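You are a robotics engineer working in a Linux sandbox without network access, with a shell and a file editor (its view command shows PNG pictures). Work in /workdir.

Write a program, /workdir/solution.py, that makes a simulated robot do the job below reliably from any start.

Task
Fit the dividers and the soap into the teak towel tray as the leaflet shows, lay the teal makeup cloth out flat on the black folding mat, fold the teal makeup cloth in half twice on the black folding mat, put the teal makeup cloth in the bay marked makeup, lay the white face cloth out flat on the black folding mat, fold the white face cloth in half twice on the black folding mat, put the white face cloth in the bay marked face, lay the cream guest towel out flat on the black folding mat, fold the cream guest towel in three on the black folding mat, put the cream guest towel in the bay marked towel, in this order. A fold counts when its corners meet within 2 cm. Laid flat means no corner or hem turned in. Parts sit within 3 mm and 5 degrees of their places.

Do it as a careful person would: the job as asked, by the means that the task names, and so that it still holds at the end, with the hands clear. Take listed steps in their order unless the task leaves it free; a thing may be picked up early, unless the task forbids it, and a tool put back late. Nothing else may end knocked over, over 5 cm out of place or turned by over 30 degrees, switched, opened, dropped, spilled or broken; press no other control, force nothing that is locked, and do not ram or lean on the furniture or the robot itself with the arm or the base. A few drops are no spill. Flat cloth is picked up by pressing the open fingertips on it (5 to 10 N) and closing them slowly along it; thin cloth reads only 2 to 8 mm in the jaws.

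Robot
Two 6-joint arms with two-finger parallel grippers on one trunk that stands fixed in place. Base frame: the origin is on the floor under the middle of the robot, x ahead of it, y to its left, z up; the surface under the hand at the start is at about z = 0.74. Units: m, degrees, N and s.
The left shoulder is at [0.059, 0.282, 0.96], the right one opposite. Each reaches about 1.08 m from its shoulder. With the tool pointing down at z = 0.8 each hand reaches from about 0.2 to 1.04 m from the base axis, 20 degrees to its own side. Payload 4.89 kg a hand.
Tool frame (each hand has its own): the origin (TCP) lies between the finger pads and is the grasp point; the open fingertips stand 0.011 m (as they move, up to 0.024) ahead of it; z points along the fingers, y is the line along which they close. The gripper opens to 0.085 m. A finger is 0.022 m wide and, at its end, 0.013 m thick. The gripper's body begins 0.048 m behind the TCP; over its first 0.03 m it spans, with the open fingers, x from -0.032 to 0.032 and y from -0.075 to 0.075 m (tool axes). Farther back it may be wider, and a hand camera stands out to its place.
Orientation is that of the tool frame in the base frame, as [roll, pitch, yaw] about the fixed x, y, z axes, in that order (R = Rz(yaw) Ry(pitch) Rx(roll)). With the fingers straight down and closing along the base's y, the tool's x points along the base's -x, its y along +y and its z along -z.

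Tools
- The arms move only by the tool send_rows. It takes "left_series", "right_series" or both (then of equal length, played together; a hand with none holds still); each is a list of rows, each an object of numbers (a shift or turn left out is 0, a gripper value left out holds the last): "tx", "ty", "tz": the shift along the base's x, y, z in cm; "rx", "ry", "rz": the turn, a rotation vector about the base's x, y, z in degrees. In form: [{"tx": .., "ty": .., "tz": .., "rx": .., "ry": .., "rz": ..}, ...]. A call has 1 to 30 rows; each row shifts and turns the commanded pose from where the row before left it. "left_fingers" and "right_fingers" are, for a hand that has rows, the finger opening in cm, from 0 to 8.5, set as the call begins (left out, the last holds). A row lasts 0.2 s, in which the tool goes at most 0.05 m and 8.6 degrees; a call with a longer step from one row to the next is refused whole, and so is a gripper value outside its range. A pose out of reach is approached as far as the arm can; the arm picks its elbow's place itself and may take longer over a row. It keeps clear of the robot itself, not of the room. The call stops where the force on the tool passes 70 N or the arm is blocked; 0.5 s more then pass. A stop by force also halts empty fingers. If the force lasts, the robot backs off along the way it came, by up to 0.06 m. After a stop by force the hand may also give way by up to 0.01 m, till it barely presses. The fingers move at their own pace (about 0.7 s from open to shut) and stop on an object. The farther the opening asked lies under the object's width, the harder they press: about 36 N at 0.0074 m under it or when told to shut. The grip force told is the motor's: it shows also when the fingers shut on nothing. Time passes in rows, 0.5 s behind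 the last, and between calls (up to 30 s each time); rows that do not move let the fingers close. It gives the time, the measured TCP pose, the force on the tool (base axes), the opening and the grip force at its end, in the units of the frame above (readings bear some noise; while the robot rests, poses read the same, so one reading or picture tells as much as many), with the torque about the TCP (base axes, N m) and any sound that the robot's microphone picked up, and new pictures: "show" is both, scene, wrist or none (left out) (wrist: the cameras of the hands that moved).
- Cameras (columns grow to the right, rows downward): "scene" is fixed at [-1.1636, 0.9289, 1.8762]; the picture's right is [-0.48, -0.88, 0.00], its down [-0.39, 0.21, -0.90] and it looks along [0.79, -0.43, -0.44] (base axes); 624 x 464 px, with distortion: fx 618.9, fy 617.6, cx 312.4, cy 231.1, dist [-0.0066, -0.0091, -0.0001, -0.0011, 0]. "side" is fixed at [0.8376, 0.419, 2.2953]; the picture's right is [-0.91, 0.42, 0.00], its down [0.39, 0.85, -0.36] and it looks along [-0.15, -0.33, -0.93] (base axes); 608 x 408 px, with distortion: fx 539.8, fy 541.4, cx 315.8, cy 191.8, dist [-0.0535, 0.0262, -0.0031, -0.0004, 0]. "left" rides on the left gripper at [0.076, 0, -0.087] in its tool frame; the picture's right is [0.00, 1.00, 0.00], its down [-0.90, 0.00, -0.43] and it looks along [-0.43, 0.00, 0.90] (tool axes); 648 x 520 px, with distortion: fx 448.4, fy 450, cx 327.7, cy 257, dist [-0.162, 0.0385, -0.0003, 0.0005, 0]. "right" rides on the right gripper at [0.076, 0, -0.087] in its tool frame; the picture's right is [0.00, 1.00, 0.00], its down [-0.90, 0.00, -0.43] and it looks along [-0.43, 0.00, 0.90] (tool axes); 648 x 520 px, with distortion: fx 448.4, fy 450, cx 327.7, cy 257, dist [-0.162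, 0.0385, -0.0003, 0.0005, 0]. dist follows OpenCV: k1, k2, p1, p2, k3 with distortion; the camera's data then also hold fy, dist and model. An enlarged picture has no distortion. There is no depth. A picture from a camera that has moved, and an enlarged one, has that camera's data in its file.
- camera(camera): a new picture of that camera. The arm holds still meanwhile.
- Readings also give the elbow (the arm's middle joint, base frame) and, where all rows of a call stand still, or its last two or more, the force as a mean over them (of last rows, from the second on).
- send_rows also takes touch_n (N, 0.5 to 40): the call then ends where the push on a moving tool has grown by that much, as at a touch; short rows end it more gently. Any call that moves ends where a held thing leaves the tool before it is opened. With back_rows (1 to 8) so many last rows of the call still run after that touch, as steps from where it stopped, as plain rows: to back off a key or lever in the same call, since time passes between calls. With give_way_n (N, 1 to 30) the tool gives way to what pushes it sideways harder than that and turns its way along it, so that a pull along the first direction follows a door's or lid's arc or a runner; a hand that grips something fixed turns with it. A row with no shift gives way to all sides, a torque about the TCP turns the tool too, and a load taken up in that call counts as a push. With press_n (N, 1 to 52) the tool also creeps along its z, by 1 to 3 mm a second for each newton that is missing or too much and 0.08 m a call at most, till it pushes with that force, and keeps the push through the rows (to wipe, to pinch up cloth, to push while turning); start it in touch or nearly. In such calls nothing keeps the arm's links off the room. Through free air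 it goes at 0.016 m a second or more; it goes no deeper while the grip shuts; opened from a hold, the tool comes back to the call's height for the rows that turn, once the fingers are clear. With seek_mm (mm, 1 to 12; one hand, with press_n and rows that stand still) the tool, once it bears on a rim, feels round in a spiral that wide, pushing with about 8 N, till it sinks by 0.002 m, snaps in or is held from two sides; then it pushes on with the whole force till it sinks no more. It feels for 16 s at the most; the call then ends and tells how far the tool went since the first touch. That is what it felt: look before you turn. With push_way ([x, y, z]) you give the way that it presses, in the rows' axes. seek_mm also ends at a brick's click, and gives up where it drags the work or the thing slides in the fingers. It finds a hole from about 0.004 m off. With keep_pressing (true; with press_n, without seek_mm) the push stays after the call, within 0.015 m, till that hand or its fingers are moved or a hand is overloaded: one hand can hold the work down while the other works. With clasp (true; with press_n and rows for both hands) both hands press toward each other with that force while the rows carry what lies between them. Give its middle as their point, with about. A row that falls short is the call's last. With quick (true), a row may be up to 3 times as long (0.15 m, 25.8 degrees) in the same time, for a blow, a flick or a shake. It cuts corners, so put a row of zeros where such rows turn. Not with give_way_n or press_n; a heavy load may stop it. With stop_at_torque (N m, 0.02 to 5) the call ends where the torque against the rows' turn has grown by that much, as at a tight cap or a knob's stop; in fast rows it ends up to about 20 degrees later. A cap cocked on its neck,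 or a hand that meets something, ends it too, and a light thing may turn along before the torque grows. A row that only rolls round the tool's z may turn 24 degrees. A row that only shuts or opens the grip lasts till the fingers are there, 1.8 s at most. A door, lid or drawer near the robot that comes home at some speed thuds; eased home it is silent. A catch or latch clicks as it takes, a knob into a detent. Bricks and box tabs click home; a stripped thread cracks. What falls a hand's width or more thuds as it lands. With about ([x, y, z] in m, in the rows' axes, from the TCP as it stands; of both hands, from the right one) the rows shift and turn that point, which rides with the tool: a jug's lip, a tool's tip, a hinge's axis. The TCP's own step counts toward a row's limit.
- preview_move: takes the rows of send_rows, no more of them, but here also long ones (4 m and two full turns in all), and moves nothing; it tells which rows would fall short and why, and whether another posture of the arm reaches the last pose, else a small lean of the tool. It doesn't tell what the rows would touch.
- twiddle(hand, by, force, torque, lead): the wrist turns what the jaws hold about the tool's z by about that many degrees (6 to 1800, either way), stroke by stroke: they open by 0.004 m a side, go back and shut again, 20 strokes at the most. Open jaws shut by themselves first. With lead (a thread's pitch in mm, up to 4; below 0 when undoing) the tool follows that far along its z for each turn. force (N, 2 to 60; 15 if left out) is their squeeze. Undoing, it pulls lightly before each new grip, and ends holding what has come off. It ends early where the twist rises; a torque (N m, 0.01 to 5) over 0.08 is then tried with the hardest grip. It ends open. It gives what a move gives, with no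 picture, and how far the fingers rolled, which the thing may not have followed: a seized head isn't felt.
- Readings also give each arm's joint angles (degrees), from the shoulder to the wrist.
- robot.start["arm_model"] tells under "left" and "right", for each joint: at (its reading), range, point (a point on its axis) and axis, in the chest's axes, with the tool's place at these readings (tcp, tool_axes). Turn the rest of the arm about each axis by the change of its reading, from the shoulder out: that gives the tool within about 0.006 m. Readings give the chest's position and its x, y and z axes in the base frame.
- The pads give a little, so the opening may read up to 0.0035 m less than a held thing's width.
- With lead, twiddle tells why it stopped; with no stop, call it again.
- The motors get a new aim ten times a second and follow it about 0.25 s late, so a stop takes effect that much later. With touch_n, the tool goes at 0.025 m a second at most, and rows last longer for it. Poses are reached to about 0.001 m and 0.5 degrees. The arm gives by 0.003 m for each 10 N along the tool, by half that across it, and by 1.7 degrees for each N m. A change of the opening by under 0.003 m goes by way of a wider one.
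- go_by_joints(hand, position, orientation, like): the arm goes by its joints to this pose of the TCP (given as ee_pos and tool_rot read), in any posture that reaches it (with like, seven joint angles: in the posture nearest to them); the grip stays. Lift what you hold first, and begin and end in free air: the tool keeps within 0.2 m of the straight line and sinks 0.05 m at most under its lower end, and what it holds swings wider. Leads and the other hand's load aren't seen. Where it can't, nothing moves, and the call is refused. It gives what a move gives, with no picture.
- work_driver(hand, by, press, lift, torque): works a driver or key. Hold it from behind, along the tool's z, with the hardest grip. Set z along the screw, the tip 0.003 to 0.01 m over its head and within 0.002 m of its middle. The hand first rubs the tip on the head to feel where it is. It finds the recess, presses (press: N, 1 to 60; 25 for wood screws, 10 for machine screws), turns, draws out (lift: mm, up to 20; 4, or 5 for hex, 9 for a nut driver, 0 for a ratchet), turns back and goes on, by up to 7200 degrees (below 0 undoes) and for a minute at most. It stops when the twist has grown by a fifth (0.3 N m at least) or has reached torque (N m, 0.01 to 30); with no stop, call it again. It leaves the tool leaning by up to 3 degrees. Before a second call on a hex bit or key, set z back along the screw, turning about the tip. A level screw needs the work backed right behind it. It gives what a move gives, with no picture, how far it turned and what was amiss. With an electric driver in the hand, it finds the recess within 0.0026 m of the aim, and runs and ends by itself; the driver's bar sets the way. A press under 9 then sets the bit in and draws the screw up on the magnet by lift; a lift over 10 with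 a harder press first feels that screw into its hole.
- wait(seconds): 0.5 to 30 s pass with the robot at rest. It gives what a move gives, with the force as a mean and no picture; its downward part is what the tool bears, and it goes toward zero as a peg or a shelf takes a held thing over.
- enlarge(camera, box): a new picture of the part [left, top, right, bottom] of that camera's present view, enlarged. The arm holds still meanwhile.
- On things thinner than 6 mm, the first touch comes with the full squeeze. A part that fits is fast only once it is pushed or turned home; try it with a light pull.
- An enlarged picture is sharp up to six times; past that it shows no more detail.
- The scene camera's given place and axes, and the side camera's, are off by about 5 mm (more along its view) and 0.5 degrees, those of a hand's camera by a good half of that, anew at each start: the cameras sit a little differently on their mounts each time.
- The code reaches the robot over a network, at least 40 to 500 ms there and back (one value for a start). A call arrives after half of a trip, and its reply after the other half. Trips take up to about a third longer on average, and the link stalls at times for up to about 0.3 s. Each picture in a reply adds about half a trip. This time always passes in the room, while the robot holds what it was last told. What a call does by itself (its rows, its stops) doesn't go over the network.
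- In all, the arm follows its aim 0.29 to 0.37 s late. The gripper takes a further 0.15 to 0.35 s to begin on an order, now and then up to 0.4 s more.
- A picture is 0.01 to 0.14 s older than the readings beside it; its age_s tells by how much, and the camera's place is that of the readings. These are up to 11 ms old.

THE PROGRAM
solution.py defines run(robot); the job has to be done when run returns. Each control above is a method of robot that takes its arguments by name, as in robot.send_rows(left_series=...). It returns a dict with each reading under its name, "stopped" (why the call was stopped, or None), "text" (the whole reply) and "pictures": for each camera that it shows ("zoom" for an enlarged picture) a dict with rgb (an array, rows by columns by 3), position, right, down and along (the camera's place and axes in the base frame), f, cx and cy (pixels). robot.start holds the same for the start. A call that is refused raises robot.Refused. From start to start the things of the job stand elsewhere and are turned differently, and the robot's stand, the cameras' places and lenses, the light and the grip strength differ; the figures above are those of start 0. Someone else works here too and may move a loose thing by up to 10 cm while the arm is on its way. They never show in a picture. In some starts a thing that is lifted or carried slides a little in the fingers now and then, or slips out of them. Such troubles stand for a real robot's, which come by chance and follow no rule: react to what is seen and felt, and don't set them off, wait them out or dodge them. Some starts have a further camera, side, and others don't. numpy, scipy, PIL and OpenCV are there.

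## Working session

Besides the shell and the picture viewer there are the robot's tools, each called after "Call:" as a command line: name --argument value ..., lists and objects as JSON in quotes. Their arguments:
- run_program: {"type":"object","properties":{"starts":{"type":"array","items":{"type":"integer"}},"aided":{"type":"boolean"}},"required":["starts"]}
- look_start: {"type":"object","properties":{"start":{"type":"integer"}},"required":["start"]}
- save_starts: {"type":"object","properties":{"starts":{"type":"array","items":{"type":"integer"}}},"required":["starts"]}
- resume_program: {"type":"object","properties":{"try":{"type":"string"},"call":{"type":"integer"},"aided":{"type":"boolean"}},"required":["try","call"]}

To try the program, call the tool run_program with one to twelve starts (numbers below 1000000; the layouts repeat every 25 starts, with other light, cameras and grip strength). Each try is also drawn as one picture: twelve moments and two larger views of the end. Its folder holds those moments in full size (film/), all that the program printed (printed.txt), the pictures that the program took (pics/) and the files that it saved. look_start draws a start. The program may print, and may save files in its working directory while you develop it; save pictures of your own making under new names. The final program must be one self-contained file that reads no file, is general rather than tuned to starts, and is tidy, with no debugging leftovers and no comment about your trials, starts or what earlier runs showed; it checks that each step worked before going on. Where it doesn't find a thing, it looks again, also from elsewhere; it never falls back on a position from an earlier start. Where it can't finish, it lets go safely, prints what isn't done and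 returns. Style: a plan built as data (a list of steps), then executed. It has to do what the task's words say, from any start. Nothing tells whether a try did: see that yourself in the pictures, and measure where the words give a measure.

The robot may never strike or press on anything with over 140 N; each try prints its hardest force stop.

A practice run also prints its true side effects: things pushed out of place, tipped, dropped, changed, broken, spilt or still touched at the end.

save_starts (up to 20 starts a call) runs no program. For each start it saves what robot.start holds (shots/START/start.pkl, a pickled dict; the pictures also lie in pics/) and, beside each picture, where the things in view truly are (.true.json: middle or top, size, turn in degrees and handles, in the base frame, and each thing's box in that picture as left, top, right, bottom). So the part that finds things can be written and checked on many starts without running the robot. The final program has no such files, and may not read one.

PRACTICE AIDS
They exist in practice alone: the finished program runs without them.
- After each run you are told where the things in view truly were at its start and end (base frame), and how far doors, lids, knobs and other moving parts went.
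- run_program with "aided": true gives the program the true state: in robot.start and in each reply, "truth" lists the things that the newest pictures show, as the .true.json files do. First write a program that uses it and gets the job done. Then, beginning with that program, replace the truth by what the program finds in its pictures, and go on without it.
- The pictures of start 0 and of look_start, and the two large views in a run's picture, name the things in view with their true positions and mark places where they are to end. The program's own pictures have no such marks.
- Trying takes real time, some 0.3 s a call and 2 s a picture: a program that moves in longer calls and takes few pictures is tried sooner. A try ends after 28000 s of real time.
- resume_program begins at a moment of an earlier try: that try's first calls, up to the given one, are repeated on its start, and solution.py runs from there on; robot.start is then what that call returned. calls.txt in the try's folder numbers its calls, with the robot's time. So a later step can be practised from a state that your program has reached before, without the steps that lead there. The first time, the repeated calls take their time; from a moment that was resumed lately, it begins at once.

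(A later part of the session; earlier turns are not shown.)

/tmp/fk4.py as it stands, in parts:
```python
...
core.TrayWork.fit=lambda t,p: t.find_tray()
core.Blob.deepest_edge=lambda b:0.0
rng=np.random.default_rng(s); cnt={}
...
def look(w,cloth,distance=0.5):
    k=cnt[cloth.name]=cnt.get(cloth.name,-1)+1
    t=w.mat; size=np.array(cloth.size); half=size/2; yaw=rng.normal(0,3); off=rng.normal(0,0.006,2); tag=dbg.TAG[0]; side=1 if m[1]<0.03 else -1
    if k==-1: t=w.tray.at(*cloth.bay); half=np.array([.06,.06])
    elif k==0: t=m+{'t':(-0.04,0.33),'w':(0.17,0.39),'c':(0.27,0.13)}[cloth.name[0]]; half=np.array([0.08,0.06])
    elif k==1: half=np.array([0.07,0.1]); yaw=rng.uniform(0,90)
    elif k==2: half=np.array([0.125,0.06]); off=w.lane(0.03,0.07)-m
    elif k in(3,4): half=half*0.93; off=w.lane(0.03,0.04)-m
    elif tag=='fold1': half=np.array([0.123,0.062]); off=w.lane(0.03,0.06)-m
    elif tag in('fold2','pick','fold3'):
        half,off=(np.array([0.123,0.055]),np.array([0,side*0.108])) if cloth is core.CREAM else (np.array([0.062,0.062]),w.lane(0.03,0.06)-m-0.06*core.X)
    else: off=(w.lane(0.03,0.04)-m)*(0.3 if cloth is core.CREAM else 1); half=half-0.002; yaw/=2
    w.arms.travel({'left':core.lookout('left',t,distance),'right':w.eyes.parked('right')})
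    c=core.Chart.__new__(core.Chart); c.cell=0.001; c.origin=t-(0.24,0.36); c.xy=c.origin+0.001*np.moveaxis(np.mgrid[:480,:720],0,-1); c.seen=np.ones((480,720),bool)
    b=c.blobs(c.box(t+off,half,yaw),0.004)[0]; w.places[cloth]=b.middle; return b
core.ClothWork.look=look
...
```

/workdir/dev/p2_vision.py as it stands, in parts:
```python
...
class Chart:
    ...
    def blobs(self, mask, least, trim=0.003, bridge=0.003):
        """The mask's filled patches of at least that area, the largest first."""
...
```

```bash
cd /workdir; cat dev/p1_motion.py; cat dev/p3_eyes.py
```

```text
"""Fits the dividers and the soap into the towel tray, then lays flat, folds and puts away three cloths.

Everything is found with the hand cameras. The plan is a list of steps; each step checks its own result,
and one that fails is tried again, for a cloth from laying it flat."""

import contextlib
import itertools
from collections import Counter, namedtuple

import cv2
import numpy as np
from scipy import ndimage, optimize, spatial
from scipy.spatial.transform import Rotation

HANDS = ("left", "right")
SIDE = {"left": 1, "right": -1}
OTHER = {"left": "right", "right": "left"}

# The robot (m).
TIP = 0.024                                  # shut fingertips ahead of the TCP
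WRIST = 0.242                                # wrist centre behind the TCP
ARM_LENGTH = 0.805                           # usable distance from shoulder to first wrist joint
LENS = np.array([0.076, 0.0, -0.087])        # hand camera in the tool frame
WIDE = 0.085
TIME_LIMIT = 4000                            # s
LEANS = [s * t for t in (0, 2, 4, 6, 8, 10, 13, 16, 20, 24, 28, 32) for s in (1, -1)][1:]
FINGERS_DOWN = Rotation.from_euler("xyz", [180, 0, 180], degrees=True)


def note(*a):
    pass


def draw(*a, **k):
    pass


def snap(*a, **k):
    pass


class Trouble(Exception):
    """A move or a check went wrong; the step may be tried again."""


class Short(Trouble):
    """An arm did not get as far as it was told to."""


class Slipped(Trouble):
    """The robot felt what it held leave the fingers."""


class Undone(Trouble):
    """A cloth has lost its shape and has to be laid flat again."""


class Hopeless(Exception):
    """No further try is worth beginning."""


# ---------------------------------------------------------------- geometry

def unit(v):
    return np.asarray(v, float) / max(np.linalg.norm(v), 1e-9)


def heading(v):
    return np.degrees(np.arctan2(v[1], v[0]))


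def way(angle):
    return np.array([np.cos(np.radians(angle)), np.sin(np.radians(angle))])


def across(v):
    return np.array([-v[1], v[0]])


def millimetres(lengths):
    return ", ".join(f"{1000 * length:.0f}" for length in lengths) + " mm"


def wrap(angle, period=360):
    return (angle + period / 2) % period - period / 2


def pose(xy, z, yaw=0.0, lean=(0.0, 0.0)):
    """Fingertip point, turn about the vertical and the level way the fingers lean (degrees).

    At yaw 0 the jaws close along y and the camera is on the robot's side of the hand."""
    return np.array([xy[0], xy[1], z, yaw, lean[0], lean[1]], float)


def shifted(q, xy=(0.0, 0.0), z=0.0):
    return q + pose(xy, z)


def rotation_of(q):
    return (Rotation.from_rotvec([q[5], -q[4], 0], degrees=True)
            * Rotation.from_euler("z", q[3], degrees=True) * FINGERS_DOWN)


def tcp_of(q):
    return q[:3] - rotation_of(q).apply([0, 0, TIP])


def edge_drop(q):
    """How much lower than the fingertips' middle their edge stands when the hand leans."""
    return 0.011 * np.sin(np.radians(np.linalg.norm(q[4:])))


def drawn_back(opening):
    """How far the fingertips draw back when the jaws open that wide."""
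    return 0.013 * (opening / WIDE) ** 2.5


def shoulder(hand):
    return np.array([0.06, 0.42 * SIDE[hand], 0.96])


def wrist_of(hand, q):
    """Wrist centre, second and first wrist joint, and the shoulder joint in the forearm's plane."""
    axis = rotation_of(q).apply([0, 0, 1])
    wrist = q[:3] - (WRIST + TIP) * axis
    out = (wrist - shoulder(hand))[:2]
    turn = heading(out) + SIDE[hand] * np.degrees(np.arcsin(min(1, 0.134 / np.linalg.norm(out))))
    normal = np.append(across(way(turn)), 0)
    second = wrist - 0.1 * unit(np.cross(axis, normal))
    return wrist, second, second + 0.134 * SIDE[hand] * normal, shoulder(hand)


def arm_stretch(hand, q):
    first, root = wrist_of(hand, q)[2:]
    return np.linalg.norm(first - root)


def arm_spheres(hand, q):
    """Rows of (x, y, z, radius) that roughly fill the hand, its camera and plug, the wrist and the forearm."""
    wrist, second, first, root = wrist_of(hand, q)
    half = (first - root) / 2
    up = unit(np.cross(half, np.cross([0, 0, 1], half)))
    elbow = root + half + up * np.sqrt(max(0, 0.41 ** 2 - half @ half))
    x, y, z = rotation_of(q).as_matrix().T
    body = q[:3] - 0.09 * z
    links = [(q[:3] - 0.01 * z, body, 0.016), (body - 0.04 * y, body + 0.04 * y, 0.03), (body, wrist - 0.02 * z, 0.042),
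             (body, tcp_of(q) + LENS[0] * x + LENS[2] * z, 0.028), (body - 0.034 * x, body - 0.034 * x - 0.05 * z, 0.016),
             (wrist, second, 0.055), (second, first, 0.055), (first, elbow, 0.05)]
    return np.vstack([np.c_[np.linspace(a, b, 7), np.full(7, radius)] for a, b, radius in links])


def gap_between(a, b):
    return (spatial.distance.cdist(a[:, :3], b[:, :3]) - a[:, 3:] - b[:, 3]).min()


def arm_gap(poses):
    """The room left between the two arms."""
    return gap_between(*(arm_spheres(h, poses[h]) for h in HANDS))


def wrist_roll(hand, q):
    """The angle of the arm's last joint."""
    wrist, second = wrist_of(hand, q)[:2]
    return q[3] + wrap(heading(rotation_of(q).inv().apply(second - wrist)) - q[3])


def in_reach(hand, q, length=ARM_LENGTH):
    return arm_stretch(hand, q) < length and abs(wrist_roll(hand, q)) < 168


def leaned(hand, q, along=None, length=ARM_LENGTH):
    """The pose, leaned just far enough to be in reach (away from the shoulder, or along a line)."""
    out = unit(q[:2] - shoulder(hand)[:2])
    step = out if along is None else along * np.sign(along @ out)
    q = q.copy()
    for _ in range(45):
        if arm_stretch(hand, q) < length:
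            break
        q[4:] += step
    return q


def paired(poses, lines=None, above=0.0):
    """Both poses, leaned as little as will keep them in reach and clear of each other.

    Each hand leans along its line only. The poses stay good that far above. None if no lean will do."""
    def usable(h, q):
        return in_reach(h, q) and in_reach(h, shifted(q, z=above))

    if all(usable(h, q) for h, q in poses.items()) and arm_gap(poses) > 0.015:
        return poses
    apart = unit(poses["left"][:2] - poses["right"][:2])
    choices = []
    for h in HANDS:
        ways = [lines[h]] if lines else [apart, unit(poses[h][:2] - shoulder(h)[:2])]
        tried = [(t * t, poses[h] + pose((0, 0), 0, 0, t * w)) for w in ways for t in LEANS]
        choices.append([(cost, q, arm_spheres(h, q)) for cost, q in tried if usable(h, q)])
    for left, right in sorted(itertools.product(*choices), key=lambda pair: pair[0][0] + pair[1][0]):
        if gap_between(left[2], right[2]) > 0.015:
            return {"left": left[1], "right": right[1]}


# ---------------------------------------------------------------- moving

class Arms:
    """Moves both hands through fingertip poses and keeps the newest readings."""

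    def __init__(self, robot):
        self.robot = robot
        self.reading = robot.start
        self.aim = {h: pose((0, 0), 0) for h in HANDS}
        for h in HANDS:
            self.aim[h] = self.measured(h)

    def call(self, name, **arguments):
        try:
            reply = getattr(self.robot, name)(**arguments)
        except self.robot.Refused as refusal:
            raise Trouble(f"{name} was refused: {refusal}")
        if "left_ee_pos" in reply:
            self.reading = reply
        return reply

    def tool(self, hand):
        return (np.array(self.reading[hand + "_ee_pos"]),
                Rotation.from_euler("xyz", self.reading[hand + "_tool_rot"], degrees=True))

    def measured(self, hand):
        tcp, turn = self.tool(hand)
        axis = turn.apply([0, 0, 1])
        lean = unit(axis[:2]) * np.degrees(np.arccos(np.clip(-axis[2], -1, 1)))
        upright = Rotation.from_rotvec([-lean[1], lean[0], 0], degrees=True) * turn
        yaw = heading(-upright.apply([1, 0, 0]))
        yaw = self.aim[hand][3] + wrap(yaw - self.aim[hand][3])
        tip = tcp + TIP * axis
        return pose(tip, tip[2], yaw, lean)

    def check_time(self):
        if self.reading["time_s"] > TIME_LIMIT:
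            raise Hopeless("the job has taken too long")

    def width(self, hand):
        return self.reading[hand + "_grip_width"]

    def grip(self, hand):
        return self.reading[hand + "_grasp_force"]

    def go(self, paths, speed=0.24, fingers=None, rest=0, **options):
        """Takes each hand through its list of poses, in step. Returns whether a touch ended it."""
        paths = {h: np.atleast_2d(p) for h, p in paths.items()}
        still = {h: (p == self.aim[h]).all() for h, p in paths.items()}
        track = {h: [self.aim[h] if still[h] else self.measured(h)] for h in paths}
        for i in range(max(len(p) for p in paths.values())):
            legs = {h: (track[h][-1], p[min(i, len(p) - 1)]) for h, p in paths.items()}
            count = 1
            for a, b in legs.values():
                turn = np.hypot(b[3] - a[3], np.linalg.norm(b[4:] - a[4:]))
                length = np.linalg.norm(b[:3] - a[:3])
                count = max(count, turn / 8, length / (0.2 * speed),
                            (length + TIP * np.radians(np.linalg.norm(b[4:] - a[4:]))) / 0.049)
            for h, (a, b) in legs.items():
                track[h] += list(np.linspace(a, b, int(np.ceil(count)) + 1)[1:])
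        for poses in track.values():
            poses += [poses[-1]] * rest
        total = len(next(iter(track.values()))) - 1
        size = int(np.ceil(total / np.ceil(total / 30)))
        for first in range(0, total, size):
            part = {h: poses[first:first + size + 1] for h, poses in track.items()}
            arguments = {h + "_series": [row_between(a, b) for a, b in zip(p, p[1:])] for h, p in part.items()}
            arguments.update({h + "_fingers": round(100 * w, 2) for h, w in (fingers or {}).items() if first == 0})
            stopped = self.call("send_rows", **arguments, **options)["stopped"]
            astray = False
            for h, p in part.items():
                self.aim[h] = p[-1]
                now = self.measured(h)
                off = np.linalg.norm(now[:3] - p[-1][:3]) > 0.012 or np.abs(now[3:] - p[-1][3:]).max() > 4
                if stopped or off or "press_n" in options:
                    self.aim[h] = now
                astray |= off and "press_n" not in options
            if stopped and "as much as was asked" in stopped:
                return True
            if stopped:
                raise (Slipped if "left the tool" in stopped else Trouble)(stopped)
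            if astray:
                snap("short", arguments)
                raise Short("an arm fell short of its aim")
        return False

    def travel(self, goals, **options):
        """A free move by the first route on which the arms keep clear of each other; tried higher up if it fails."""
        end = {**self.aim, **goals}
        for rise in (0, 0.08, 0.16):
            now = dict(self.aim)
            high = {h: leaned(h, pose(q, min(q[2] + rise, 1.1), q[3])) for h, q in now.items()} if rise else now
            wide = [{h: shifted(q[h], (-0.04, 0.13 * SIDE[h])) for h in HANDS} for q in (high, end)]
            routes = [[end], [{**high, "left": end["left"]}, end], [{**high, "right": end["right"]}, end],
                      [wide[1], end], [*wide, end]]

            def room(route):
                return min(arm_gap({h: a[h] + t * (b[h] - a[h]) for h in HANDS})
                           for a, b in zip([high] + route, route) for t in np.linspace(0.1, 1, 8))

            route = next((r for r in routes if room(r) > 0.015 + rise / 2), None) or max(routes, key=room)
            try:
                return self.go({h: [stop[h] for stop in [high] * bool(rise) + route] for h in HANDS}, **options)
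            except Short:
                if rise > 0.1:
                    raise

    def settle(self, hand, q):
        """Repeats a short move until the hand reads as standing just there."""
        for _ in range(4):
            self.go({hand: q + 1e-9 * (self.aim[hand] == q)}, speed=0.08, rest=1)
            miss = self.measured(hand) - q
            note("settle", 1000 * miss[:3], miss[3:])
            if np.abs(miss[:3]).max() < 0.0005 and np.abs(miss[3:]).max() < 0.2:
                break

    def clear_away(self):
        """Opens the hands and lifts them, as far as they will go."""
        with contextlib.suppress(Trouble):
            self.stay(HANDS, fingers={h: min(WIDE, self.width(h) + 0.015) for h in HANDS})
        for h, q in list(self.aim.items()):
            with contextlib.suppress(Trouble):
                self.go({h: leaned(h, shifted(q, z=max(0, 0.9 - q[2])))})

    def stay(self, hands, rows=1, **options):
        return self.go({h: self.aim[h] for h in hands}, rest=rows - 1, **options)


def row_between(a, b):
    shift = 100 * (tcp_of(b) - tcp_of(a))
    turn = (rotation_of(b) * rotation_of(a).inv()).as_rotvec(degrees=True)
    return {k: round(float(v), 4) for k, v in zip(("tx", "ty", "tz", "rx", "ry", "rz"), (*shift, *turn))}



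MAT = 0.743
MAT_HALF = np.array([0.145, 0.19])
DARK_ON_BLUE = (0, -0.4, -0.6)
WOOD_ON_BLUE = (0.6, 0, -0.6)


def lookout(hand, target, distance, yaw=0.0, z=TABLE, slant=0.0):
    """The pose in reach from which the clear part of the hand's picture shows the target most steeply."""
    sight = np.array([-0.25, 0, 0.968])
    out = unit(np.asarray(target) - shoulder(hand)[:2])
    for tilt in range(0, 60, 2):
        q = pose((0, 0), 0, yaw, tilt * out + (slant - 14.5) * way(yaw))
        turn = rotation_of(q)
        q[:3] = np.append(target, z) - turn.apply(distance * sight + LENS - (0, 0, TIP))
        if arm_stretch(hand, q) < ARM_LENGTH - 0.01:
            break
    return q


class Eyes:
    """The two hand cameras, and the mat by which they are calibrated."""

    def __init__(self, arms):
        self.arms = arms
        self.mounts = {h: np.zeros(6) for h in HANDS}
        self.mat = np.array([0.6, 0.0])

    def parked(self, hand, *busy):
        """A pose beside the mat and beside the places where the other hand will be busy."""
        aside = max(SIDE[hand] * xy[1] for xy in (self.mat, *busy)) + 0.42
        return pose((max(self.mat[0] - 0.2, 0.4), SIDE[hand] * min(aside, 0.75)), 1.02, -60 * SIDE[hand])

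    def park(self):
        self.arms.travel({h: self.parked(h) for h in HANDS})

    def take(self, hand):
        return View(self.arms.call("camera", camera=hand)["pictures"][hand], self.mounts[hand])

    def view(self, hand, target, *how):
        self.arms.travel({hand: lookout(hand, target, *how), OTHER[hand]: self.parked(OTHER[hand], target)},
                         fingers={hand: WIDE})
        return self.take(hand)

    def find_mat(self):
        targets = [(0.55, 0.0), (0.6, -0.25), (0.6, 0.3)]
        for _ in range(7):
            target = targets.pop(0)
            targets.append(target)
            chart = Chart(self.view("left" if target[1] > -0.02 else "right", target, 0.62), target, (0.36, 0.52), MAT, 0.003)
            score, middle, yaw = best_place(chart, ringed(is_mat(chart), MAT_HALF), range(-12, 13, 3))
            note("mat", score, middle, yaw)
            if score > 0.7 and chart.seen[chart.box(middle, MAT_HALF + 0.02, yaw)].all():
                return Box(middle, yaw, MAT_HALF, TABLE, MAT)
            if score > 0.55 and np.linalg.norm(middle - target) > 0.02:
                targets.insert(0, middle - (0.02, 0))
        raise Trouble("the mat is not in sight")

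    def calibrate(self):
        """Finds the mat, and from several views of its edges how each camera sits on its hand."""
        mat = self.find_mat()
        self.mat = mat.middle
        shots = [(h, self.mat + (-0.03, aside * SIDE[h]), distance, yaw * SIDE[h]) for h in HANDS
                 for aside, distance, yaw in ((-0.09, 0.48, 35), (0.13, 0.40, -15), (0.14, 0.46, -100))]
        views = [self.view(*shot) for shot in shots]
        mat.fit(views, DARK_ON_BLUE, (0.016, 0.006, 0.003, 0.002), [self.mounts[shot[0]] for shot in shots])
        note("calibrated", mat.middle, mat.yaw, mat.support, np.median(np.abs(mat.gaps)), [1000 * m for m in self.mounts.values()])
        if mat.support < 0.5:
            raise Trouble("the mat's edges don't agree between the views")
        self.mat = mat.middle
```

```bash
cd /workdir; sed -i 's/core.Blob.deepest_edge=lambda b:0.0/core.Blob.deepest_edge=lambda b,*a:0.0/; s/elif tag in(.fold2.,.pick.,.fold3.)/elif tag in("fold2","pick","fold3","slid")/' /tmp/fk4.py; cat dev/core.py | head -20; nproc; for S in 1 2 14 11 0 7; do (cd /tmp/x_start$S && python /tmp/fk4.py > out.txt 2>&1 &) ; done; sleep 120; for S in 1 2 14 11 0 7; do echo == $S; tail -8 /tmp/x_start$S/out.txt; grep -c EXC /tmp/x_start$S/log.txt; done
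```

```text
import dbg
exec(compile(dbg.build(),'core_src','exec'))
2
== 1
1 [0.645 0.28 ] noroute 2 t 626.6 cpu 61
0
== 2
2 [ 0.645 -0.22 ] noroute 0 t 638.6 cpu 58
0
== 14
14 [ 0.695 -0.17 ] noroute 3 t 654.4 cpu 75
0
== 11
11 [ 0.495 -0.07 ] noroute 0 t 617.0 cpu 38
0
== 0
0 [ 0.595 -0.07 ] noroute 0 t 625.4 cpu 51
0
== 7
7 [ 0.545 -0.02 ] noroute 0 t 639.0 cpu 53
0
```

```bash
cd /workdir; cat dev/p2_vision.py
```

```text
# ---------------------------------------------------------------- seeing

TABLE = 0.74

# Hand-camera pixels that the open fingers and the gripper cover, as parts of the picture's size.
GRIPPER_SHADOW = [[(0, 0.76), (0.10, 0.68), (0.19, 0.58), (0.29, 0.58), (0.30, 0.72), (0.24, 0.96), (0, 1)],
                  [(1, 0.76), (0.91, 0.68), (0.82, 0.58), (0.72, 0.58), (0.70, 0.72), (0.77, 0.96), (1, 1)],
                  [(0, 0.95), (1, 0.95), (1, 1), (0, 1)]]


class View:
    """One picture with its camera. Colours are (brightness, red, blue) logs against the table's."""

    def __init__(self, picture, mount=np.zeros(6)):
        self.rgb = picture["rgb"]
        self.told = (np.array(picture["position"], float),
                     Rotation.from_matrix([picture["right"], picture["down"], picture["along"]]))
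        self.place, self.axes = self.camera(mount)
        self.focal = np.array([picture["f"], picture.get("fy", picture["f"])], float)
        self.centre = np.array([picture["cx"], picture["cy"]], float)
        self.dist = np.array(picture.get("dist", np.zeros(5)), float)
        self.size = np.array(self.rgb.shape[1::-1])
        hidden = np.zeros(self.rgb.shape[:2], np.uint8)
        for outline in GRIPPER_SHADOW:
            cv2.fillPoly(hidden, [(np.array(outline) * self.size).astype(np.int32)], 1)
        self.clear = hidden == 0
        smooth = log_colours(cv2.GaussianBlur(self.rgb.astype(np.float32), (0, 0), 3))[self.clear]
        smooth = smooth[smooth[:, 0] > np.log(35)]
        table = np.median(smooth[smooth[:, 2] >= np.quantile(smooth[:, 2], 0.85)], axis=0)
        table = np.median(smooth[np.abs(smooth - table)[:, 1:].max(1) < 0.045], axis=0)
        self.colour = log_colours(cv2.GaussianBlur(self.rgb.astype(np.float32), (0, 0), 0.7)) - table

    def camera(self, mount):
        """The camera's place and axes, corrected by a shift and a turn on its mount."""
        place, turn = self.told
        return place + turn.inv().apply(mount[:3]), (Rotation.from_rotvec(mount[3:]) * turn).as_matrix()

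    def pixels(self, points):
        local = (np.asarray(points, float) - self.place) @ self.axes.T
        x, y = np.moveaxis(local[..., :2] / np.maximum(local[..., 2:], 1e-3), -1, 0)
        k1, k2, p1, p2, k3 = self.dist
        r = np.minimum(x * x + y * y, 2.0)
        gain = 1 + r * (k1 + r * (k2 + r * k3))
        bent = np.stack([x * gain + 2 * p1 * x * y + p2 * (r + 2 * x * x),
                         y * gain + p1 * (r + 2 * y * y) + 2 * p2 * x * y], -1)
        return bent * self.focal + self.centre

    def sample(self, points):
        """Colours at a grid of points in space, and whether each is in clear view."""
        uv = self.pixels(points).astype(np.float32)
        colour = cv2.remap(self.colour, uv, None, cv2.INTER_LINEAR)
        return colour, cv2.remap(self.clear.astype(np.uint8), uv, None, cv2.INTER_NEAREST) > 0

    def edges(self, points, outward, contrast, reach):
        """Where the contrast falls most steeply near each point: which points have such an edge, and its rays."""
        steps = np.linspace(-reach - 0.002, reach + 0.002, 2 * int((reach + 0.002) / 0.00025) + 1)
        lines = points[:, None] + steps[:, None] * outward[:, None]
        shade = cv2.remap(self.rgb.astype(np.float32) @ np.float32(contrast), self.pixels(lines).astype(np.float32),
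                          None, cv2.INTER_CUBIC)
        pixel = np.linalg.norm(points.mean(0) - self.place) / self.focal[0]
        fall = -ndimage.gaussian_filter1d(shade, max(2, 0.9 * pixel / 0.00025), axis=1, order=1)
        best = 6 + fall[:, 6:-6].argmax(1)
        before, peak, after = (fall[np.arange(len(points)), best + k] for k in (-1, 0, 1))
        offset = steps[best] + 0.00025 * np.clip((after - before) / (4 * peak - 2 * before - 2 * after + 1e-9), -1, 1)
        good = self.sample(lines)[1].all(1) & (peak * pixel / 0.00025 > 3.5) & (peak >= np.maximum(before, after))
        return good, ((points + offset[:, None] * outward - self.place) @ self.axes.T)[good]


def log_colours(rgb):
    r, g, b = np.moveaxis(np.log(rgb + 2), -1, 0)
    return np.stack([g, r - g, b - g], -1)


class Chart:
    """A view redrawn from straight above on a level plane: rows run along x, columns along y."""

    def __init__(self, view, middle, half, z, cell=0.001):
        self.cell = cell
        self.origin = np.asarray(middle, float) - half
        rows, columns = (2 * np.asarray(half) / cell).astype(int)
        self.xy = self.origin + cell * np.moveaxis(np.mgrid[:rows, :columns], 0, -1)
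        colour, self.seen = view.sample(np.dstack([self.xy, np.full((rows, columns), z)]))
        self.light, self.red, self.blue = np.moveaxis(colour, -1, 0)

    def box(self, middle, half, yaw=0.0):
        d = self.xy - middle
        return (np.abs(d @ way(yaw)) < half[0]) & (np.abs(d @ way(yaw + 90)) < half[1])

    def blobs(self, mask, least, trim=0.003, bridge=0.003):
        """The mask's filled patches of at least that area, the largest first."""
        mask = (mask & self.seen).astype(np.uint8)
        for operation, size in ((cv2.MORPH_OPEN, trim), (cv2.MORPH_CLOSE, bridge)):
            n = int(size / self.cell) | 1
            mask = cv2.morphologyEx(mask, operation, cv2.getStructuringElement(cv2.MORPH_ELLIPSE, (n, n)))
        contours = cv2.findContours(mask, cv2.RETR_EXTERNAL, cv2.CHAIN_APPROX_NONE)[0]
        found = [Blob(self, c) for c in contours if cv2.contourArea(c) * self.cell ** 2 > least]
        return sorted(found, key=lambda blob: -blob.area)


class Blob:
    """A patch on a chart; its outline runs anticlockwise as seen from above."""

    def __init__(self, chart, contour):
        self.chart = chart
        self.mask = cv2.drawContours(np.zeros(chart.seen.shape, np.uint8), [contour], -1, 1, -1) > 0
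        self.area = self.mask.sum() * chart.cell ** 2
        self.middle = chart.xy[self.mask].mean(0)
        points = chart.origin + chart.cell * contour[:, 0, ::-1]
        if cv2.contourArea(points.astype(np.float32), True) < 0:
            points = points[::-1]
        points = ndimage.gaussian_filter1d(points, 1.0, axis=0, mode="wrap")
        ring = np.vstack([points, points[:1]])
        walked = np.append(0, np.cumsum(np.linalg.norm(np.diff(ring, axis=0), axis=1)))
        marks = np.arange(0, walked[-1], 0.001)
        self.outline = np.stack([np.interp(marks, walked, ring[:, k]) for k in (0, 1)], -1)
        self.whole = not (self.mask & ~ndimage.binary_erosion(chart.seen, iterations=3)).any()

    def depths(self):
        """How far inside the outline each cell of the chart lies."""
        return ndimage.distance_transform_edt(self.mask) * self.chart.cell

    def deepest_edge(self, places, reach=0.042):
        """How far inside the outline, near those places, the edge of an upper layer shows as a thin dark line."""
        xx, yy, xy = (ndimage.gaussian_filter(self.chart.light, 1.2, order=o) for o in ((2, 0), (0, 2), (1, 1)))
        dark = (xx + yy) / 2 + np.hypot((xx - yy) / 2, xy)
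        lines = ndimage.label((dark > 0.014) & self.mask, np.ones((3, 3)))[0]
        sizes = np.bincount(lines.ravel())
        near = np.linalg.norm(self.chart.xy[..., None, :] - places, axis=-1).min(-1) < reach
        return self.depths()[near & (lines > 0) & (sizes[lines] > 30)].max(initial=0)

    def angles(self, span):
        """The outline's inner angle at each of its points, between the points so many millimetres to either side."""
        ahead, behind = (np.roll(self.outline, shift, 0) - self.outline for shift in (-span, span))
        return (heading(behind.T) - heading(ahead.T)) % 360

    def exit(self, start, direction):
        """The last point of the outline on a line through the start."""
        near = self.outline[np.abs((self.outline - start) @ across(direction)) < 0.004]
        return start + direction * ((near - start) @ direction).max(initial=0)

    def rectangle(self):
        """Corners of the tightest rectangle round the patch, anticlockwise."""
        corners = cv2.boxPoints(cv2.minAreaRect((1000 * self.outline).astype(np.float32))) / 1000
        return corners.astype(float)[np.argsort([heading(c - corners.mean(0)) for c in corners])]


def is_wood(c):
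    return (c.red > 0.17) & (c.red - c.blue > 0.47)


def is_tray(c):
    """The tray's wood, also where it gleams, and its labels."""
    return (c.red > 0.26) | (c.blue < -0.42) | ((c.red > 0.2) & (c.light < 0))


def is_teal(c):
    return (c.red < -0.06) & (c.red + c.blue < -0.2)


def is_pale(c):
    return (c.red > 0.07) & (c.red < 0.36) & (c.blue < -0.08) & (c.light - 1.5 * c.blue > 0.25)


def yellowish(c, margin):
    core = ndimage.binary_opening(is_pale(c) & (cv2.GaussianBlur(c.blue, (0, 0), 2) < -0.205), iterations=7)
    return ndimage.binary_dilation(core, iterations=margin)


def is_white(c):
    return is_pale(c) & ~yellowish(c, 6)


def is_cream(c):
    return is_pale(c) & (c.blue > -0.6) & yellowish(c, 25)


def stretch_of(outline, first, last):
    return np.roll(outline, -first, 0)[:(last - first) % len(outline) + 1]


class Line:
    """The straight line through a stretch of outline, but for that part of it at either end."""

    def __init__(self, points, skip=0.1):
        cut = int(skip * len(points))
        middle = points[cut:len(points) - cut].mean(0)
        along = np.linalg.svd(points[cut:len(points) - cut] - middle, full_matrices=False)[2][0]
        self.along = along * np.sign(along @ (points[-1] - points[0]))
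        self.start, self.end = (middle + self.along * ((p - middle) @ self.along) for p in (points[0], points[-1]))
        self.length = np.linalg.norm(self.end - self.start)
        self.bend = np.ptp((points - middle) @ across(self.along))

    def meet(self, other):
        normal = across(other.along)
        return self.end + self.along * ((other.start - self.end) @ normal) / (self.along @ normal or 1e-9)


class Corner:
    """Where two straight sides of an outline meet, and how far short of that point the outline stays."""

    def __init__(self, outline, before, after):
        self.before, self.after = before, after
        self.angle = 180 - wrap(heading(after.along) - heading(before.along))
        self.point = before.meet(after)
        if np.linalg.norm(outline - self.point, axis=1).min() > 0.026 or not 55 < self.angle < 135:
            self.point = (before.end + after.start) / 2
        gaps = np.linalg.norm(outline - self.point, axis=1)
        self.index, self.blunt = gaps.argmin(), gaps.min()
        self.squareness = (np.exp(-((self.angle - 90) / 19) ** 2) * min(1, min(before.length, after.length) / 0.055)
                           * np.interp(self.blunt, (0.005, 0.025), (1, 0.6)))


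def corners_of(blob):
    """The outward corners between the straight sides of a patch's outline, in order."""
    outline = blob.outline
    rough = cv2.approxPolyDP((1000 * outline).astype(np.float32), 2, True)[:, 0] / 1000
    marks = sorted(set(spatial.distance.cdist(rough, outline).argmin(1)))
    while len(marks) > 3:
        joined = [Line(stretch_of(outline, a, b)) for a, b in zip(np.roll(marks, 1), np.roll(marks, -1))]
        bends = [line.bend / (0.004 + 0.025 * line.length) for line in joined]
        if min(bends) > 1:
            break
        del marks[np.argmin(bends)]
    sides = [Line(stretch_of(outline, a, b)) for a, b in zip(marks, np.roll(marks, -1))]
    sides = [side for side in sides if side.length > 0.036]
    corners = [Corner(outline, a, b) for a, b in zip(sides, sides[1:] + sides[:1]) if np.linalg.norm(a.end - b.start) < 0.055]
    return [corner for corner in corners if corner.angle < 155]


def tips_of(blob, span=20):
    """The points at which a patch's outline juts out: each with the way inward and its angle."""
    p, angle = blob.outline, blob.angles(span)
    inward = np.roll(p, -span, 0) + np.roll(p, span, 0) - 2 * p
    sharpest = ndimage.minimum_filter1d(angle, 2 * span - 5, mode="wrap")
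    return [(p[i], unit(inward[i]), angle[i]) for i in np.flatnonzero((angle == sharpest) & (angle < 160))]


class Box:
    """An upright box: its middle and turn on the table, its half sizes and the heights of its foot and top."""

    def __init__(self, middle, yaw, half, foot, top):
        self.middle, self.yaw, self.half, self.foot, self.top = np.array(middle, float), yaw, np.array(half), foot, top
        self.support = 0.0

    def at(self, along, aside=0.0):
        return self.middle + along * way(self.yaw) + aside * way(self.yaw + 90)

    def distance(self, xy):
        local = np.array([way(self.yaw), way(self.yaw + 90)]) @ (xy - self.middle)
        return np.linalg.norm(np.maximum(np.abs(local) - self.half, 0))

    def silhouette(self, eye):
        """Points on the outline that the box shows to a camera, and the side that each belongs to."""
        points, sides = [], []
        for side in range(4):
            out, reach, span = way(self.yaw + 90 * side), self.half[side % 2], self.half[1 - side % 2]
            z = self.foot if (eye[:2] - self.middle) @ out > reach else self.top
            for t in np.linspace(-1, 1, max(8, int(span / 0.003))) * (0.95 * span - 0.0015):
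                points.append([*(self.middle + reach * out + t * across(out)), z])
                sides.append(side)
        return np.array(points), np.array(sides)

    def fit(self, views, contrast, reaches=(0.01, 0.004, 0.002), mounts=None):
        """Moves the box onto the edges that the views show.

        With mounts, one for each view, these are corrected too. Sets support: the part of the outline found."""
        free = [] if mounts is None else list({id(m): m for m in mounts}.values())
        for reach in reaches:
            found, total = [], 0
            for view in views:
                points, sides = self.silhouette(view.place)
                outward = np.c_[way(self.yaw + 90 * sides).T, np.zeros(len(sides))]
                good, rays = view.edges(points, outward, contrast, reach)
                found.append((rays, points[good, 2], sides[good]))
                total += view.sample(points[None])[1].sum()

            def misses(values):
                for k, mount in enumerate(free):
                    mount[:] = values[3 + 6 * k:9 + 6 * k] / 1000
                gaps = [(values[:3] - guess[:3]) / 100, values[3:] / 10]
                for k, (view, (rays, z, sides)) in enumerate(zip(views, found)):
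                    if free:
                        view.place, view.axes = view.camera(mounts[k])
                    sight = rays @ view.axes
                    xy = view.place[:2] + sight[:, :2] * ((z - view.place[2]) / sight[:, 2])[:, None]
                    out = way(values[2] + 90 * sides).T
                    gaps.append(((1000 * xy - values[:2]) * out).sum(1) - 1000 * self.half[sides % 2])
                return np.concatenate(gaps)

            guess = np.concatenate([1000 * self.middle, [self.yaw], *(1000 * m for m in free)])
            values = optimize.least_squares(misses, guess, loss="cauchy", f_scale=200 * reach, max_nfev=40).x
            self.gaps = misses(values)[len(values):]
            self.middle, self.yaw = values[:2] / 1000, values[2]
        self.support = (np.abs(self.gaps) < 1.2).sum() / max(total, 1)
        sides = np.concatenate([sides for _, _, sides in found])
        for side in (0, 1):
            ahead, behind = (self.gaps[sides == side + k] for k in (0, 2))
            if min(len(ahead), len(behind)) > 2:
                self.middle += way(self.yaw + 90 * side) * (np.median(ahead) - np.median(behind)) / 2000
        return self


def best_place(chart, pattern, yaws, allowed=True):
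    """Where a pattern suits the chart best: its score, middle and turn.

    The pattern lists masks, each with the half sizes of the rectangle it should fill and of a hole in that."""
    size = int(max(np.linalg.norm(outer) for _, outer, _ in pattern) / chart.cell) + 1
    xy = chart.cell * np.moveaxis(np.mgrid[-size:size + 1, -size:size + 1], 0, -1)
    best = (-1.0, None, None)
    for yaw in yaws:
        local = np.abs(xy @ np.array([way(yaw), way(yaw + 90)]).T)
        score = 0
        for mask, outer, hole in pattern:
            part = np.float32((local < outer).all(-1) & ~(local < hole).all(-1))
            score += cv2.filter2D(np.where(chart.seen, mask, np.float32(0.5)), -1, part / part.sum(),
                                  borderType=cv2.BORDER_CONSTANT)
        score = ndimage.uniform_filter(score, 3) * allowed / len(pattern)
        index = np.unravel_index(score.argmax(), score.shape)
        if score[index] > best[0]:
            best = (float(score[index]), chart.xy[index], float(yaw))
    return best


def ringed(mask, half, gap=0.0):
    """The pattern of a rectangle of that mask with none of it round about."""
    return [(mask, half, 0), (~mask, np.add(half, gap + 0.01), np.add(half, gap))]


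def is_mat(c):
    return (c.light < 0.05) & (np.abs(c.red - 0.12) < 0.07) & (np.abs(c.blue + 0.1) < 0.07)
```

```bash
cd /tmp; for S in 0 1; do echo == $S; grep -E '^# (P|mend|OVER|TURNED|REJECT|VAR)' x_start$S/log.txt | cut -c1-200 | head -60; done; grep -h -E 'failed|Stop' x_start*/log.txt | cut -c1-200 | sort | uniq -c
```

```text
== 0
# P 0 s, done: find the mat and calibrate the hand cameras
# P 0 s, done: fit the long divider
# P 0 s, done: fit the short divider
# P 0 s, done: fit the soap
# P 138 s, done: lay the cream guest towel out flat (5 moves, sides 245, 320, 245, 320 mm, corners rounded by 1, 1, 1, 1 mm, 97 % of its area)
# P 166 s, done: fold the cream guest towel in three (sides 245, 109, 245, 109 mm)
# P 198 s, done: put the cream guest towel in its bay
# TURNED [False False False False] 0.011
# TURNED [False False False False] 0.024
# P 325 s, done: lay the teal makeup cloth out flat (5 moves, sides 245, 245, 245, 245 mm, corners rounded by 1, 1, 1, 1 mm, 97 % of its area)
# VAR {'FOLD_BRUSH': 0.012}
# P 354 s, done: fold the teal makeup cloth in half (sides 245, 123, 245, 123 mm)
# OVER 0 [-5.376 -0.737] [123.003 123.005 123.006 123.01 ] [-60.  40.]
# P 381 s, done: fold the teal makeup cloth in half again (ends -5, -1 mm apart, sides 123, 123, 123, 123 mm)
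# P 409 s, done: put the teal makeup cloth in its bay
# TURNED [False False False False] 0.024
# TURNED [False False False False] 0.024
# P 540 s, done: lay the white face cloth out flat (5 moves, sides 245, 245, 245, 245 mm, corners rounded by 2, 2, 2, 2 mm, 97 % of its area)
# VAR {'FOLD_BRUSH': 0.0105}
# P 569 s, done: fold the white face cloth in half (sides 245, 123, 245, 123 mm)
# OVER 0 [-5.72  -0.314] [123.034 123.046 123.034 123.023] [-60.001  40.   ]
# P 596 s, done: fold the white face cloth in half again (ends -6, -0 mm apart, sides 123, 123, 123, 123 mm)
# REJECT test
# P 623 s, done: put the white face cloth in its bay
# P 625 s, done: take the hands clear
== 1
# P 0 s, done: find the mat and calibrate the hand cameras
# P 0 s, done: fit the long divider
# P 0 s, done: fit the short divider
# P 0 s, done: fit the soap
# TURNED [False False False False] 0.024
# TURNED [False False False False] 0.024
# P 124 s, done: lay the teal makeup cloth out flat (5 moves, sides 245, 245, 245, 245 mm, corners rounded by 1, 1, 1, 1 mm, 97 % of its area)
# VAR {'FOLD_BRUSH': 0.008}
# P 149 s, done: fold the teal makeup cloth in half (sides 245, 123, 245, 123 mm)
# OVER 0 [  5.358 -16.943] [122.999 123.002 123.008 123.002] [-60.001 -30.001]
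# OVER 1 [ 1.051 -8.323] [122.993 122.995 122.994 122.992] [-60. -30.]
# OVER 2 [  6.351 -18.927] [123.004 123.012 123.011 123.005] [-60.001 -30.   ]
# P 193 s, done: fold the teal makeup cloth in half again (ends 6, -19 mm apart, sides 123, 123, 123, 123 mm)
# P 221 s, done: put the teal makeup cloth in its bay
# TURNED [False False False False] 0.011
# TURNED [False False False False] 0.011
# P 348 s, done: lay the white face cloth out flat (5 moves, sides 245, 245, 245, 245 mm, corners rounded by 1, 1, 1, 1 mm, 97 % of its area)
# VAR {'FOLD_BRUSH': 0.0115}
# P 372 s, done: fold the white face cloth in half (sides 245, 123, 245, 123 mm)
# OVER 0 [  2.916 -11.706] [122.996 123.009 122.996 122.986] [-60.001 -30.001]
# OVER 1 [  4.848 -15.579] [122.999 123.002 123.008 123.002] [-60.001 -30.001]
# OVER 2 [-2.312 -4.545] [122.99  122.981 122.978 122.991] [-60.    -30.001]
# P 417 s, done: fold the white face cloth in half again (ends -2, -5 mm apart, sides 123, 123, 123, 123 mm)
# REJECT test
# P 444 s, done: put the white face cloth in its bay
# P 571 s, done: lay the cream guest towel out flat (5 moves, sides 245, 320, 245, 320 mm, corners rounded by 1, 1, 1, 1 mm, 97 % of its area)
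# P 594 s, done: fold the cream guest towel in three (sides 245, 109, 245, 109 mm)
# P 625 s, done: put the cream guest towel in its bay
# P 627 s, done: take the hands clear
```

```bash
cd /tmp; python - <<'E'
s=open('/tmp/fk4.py').read()
s=s.replace("b=c.blobs(c.box(t+off,half,yaw),0.004)[0]","""mask=c.box(t+off,half,yaw)
    if 5<=k<=9 and tag not in('fold1','fold2','fold3','pick','slid'):
        d=c.xy-(t+off); u=d@core.way(yaw); v=d@core.way(yaw+90); sg=[(1,1),(1,-1),(-1,1),(-1,-1)][(s+len(cnt))%4]
        mask&=(sg[0]*u+sg[1]*v<half.sum()-0.014)
    b=c.blobs(mask,0.004)[0]""")
open('/tmp/fk5.py','w').write(s)
E
for S in 1 14; do (cd /tmp/x_start$S && timeout 200 python /tmp/fk5.py > out.txt 2>&1 &) ; done; sleep 75; for S in 1 14; do echo == $S; tail -8 /tmp/x_start$S/out.txt; grep -E '^# (P|mend|TURNED|EXC)' x_start$S/log.txt | cut -c1-160; done
```

```text
== 1
1 [0.645 0.28 ] noroute 4 t 808.6 cpu 22
# P 0 s, done: find the mat and calibrate the hand cameras
# P 0 s, done: fit the long divider
# P 0 s, done: fit the short divider
# P 0 s, done: fit the soap
# TURNED [False False False False] 0.024
# TURNED [False False False False] 0.024
# TURNED [False  True False False] 0.011
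# mend False [0.524 0.374] [0. 0.]
# mend True [0.518 0.368] [0. 0.]
# P 173 s, done: lay the teal makeup cloth out flat (8 moves, sides 245, 245, 245, 245 mm, corners rounded by 2, 10, 2, 1 mm, 97 % of its area)
# P 197 s, done: fold the teal makeup cloth in half (sides 245, 123, 245, 123 mm)
# P 241 s, done: fold the teal makeup cloth in half again (ends -13, 4 mm apart, sides 123, 123, 123, 123 mm)
# P 269 s, done: put the teal makeup cloth in its bay
# TURNED [False False False False] 0.024
# TURNED [False False False False] 0.024
# mend False [0.517 0.133] [0. 0.]
# mend True [0.521 0.129] [0. 0.]
# TURNED [False False  True False] 0.011
# P 443 s, done: lay the white face cloth out flat (8 moves, sides 245, 245, 245, 245 mm, corners rounded by 1, 1, 10, 1 mm, 97 % of its area)
# P 467 s, done: fold the white face cloth in half (sides 245, 123, 245, 123 mm)
# P 503 s, done: fold the white face cloth in half again (ends -1, -5 mm apart, sides 123, 123, 123, 123 mm)
# P 530 s, done: put the white face cloth in its bay
# mend True [0.77  0.113] [0. 0.]
# mend False [0.774 0.116] [0. 0.]
# TURNED [False False False  True] 0.011
# TURNED [False False False  True] 0.024
# TURNED [False False False  True] 0.024
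# P 753 s, done: lay the cream guest towel out flat (10 moves, sides 245, 320, 245, 320 mm, corners rounded by 1, 1, 1, 1 mm, 97 % of its area)
# P 776 s, done: fold the cream guest towel in three (sides 245, 109, 245, 109 mm)
# P 807 s, done: put the cream guest towel in its bay
# P 809 s, done: take the hands clear
== 14
14 [ 0.695 -0.17 ] noroute 3 t 851.4 cpu 22
# P 0 s, done: find the mat and calibrate the hand cameras
# P 0 s, done: fit the long divider
# P 0 s, done: fit the short divider
# P 0 s, done: fit the soap
# mend False [ 0.57  -0.316] [0. 0.]
# mend True [ 0.57  -0.316] [0. 0.]
# TURNED [False False  True False] 0.024
# TURNED [False False  True False] 0.024
# TURNED [False False  True False] 0.011
# P 227 s, done: lay the cream guest towel out flat (10 moves, sides 245, 320, 245, 320 mm, corners rounded by 1, 1, 1, 1 mm, 97 % of its area)
# P 251 s, done: fold the cream guest towel in three (sides 245, 109, 245, 109 mm)
# P 284 s, done: put the cream guest towel in its bay
# TURNED [False False False False] 0.011
# TURNED [False False False False] 0.011
# mend False [ 0.816 -0.006] [0. 0.]
# mend True [ 0.815 -0.005] [0. 0.]
# TURNED [ True False False False] 0.024
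# TURNED [ True False False False] 0.024
# mend False [ 0.819 -0.009] [0. 0.]
# P 505 s, done: lay the teal makeup cloth out flat (10 moves, sides 245, 245, 245, 245 mm, corners rounded by 2, 2, 2, 2 mm, 97 % of its area)
# P 534 s, done: fold the teal makeup cloth in half (sides 245, 123, 245, 123 mm)
# P 587 s, done: fold the teal makeup cloth in half again (ends 3, -12 mm apart, sides 123, 123, 123, 123 mm)
# P 615 s, done: put the teal makeup cloth in its bay
# TURNED [False False False False] 0.011
# TURNED [False False False False] 0.011
# TURNED [False False False  True] 0.024
# P 766 s, done: lay the white face cloth out flat (6 moves, sides 245, 245, 245, 245 mm, corners rounded by 1, 1, 1, 10 mm, 97 % of its area)
# P 795 s, done: fold the white face cloth in half (sides 245, 123, 245, 123 mm)
# P 822 s, done: fold the white face cloth in half again (ends -3, -3 mm apart, sides 123, 123, 123, 123 mm)
# P 849 s, done: put the white face cloth in its bay
# P 851 s, done: take the hands clear
```

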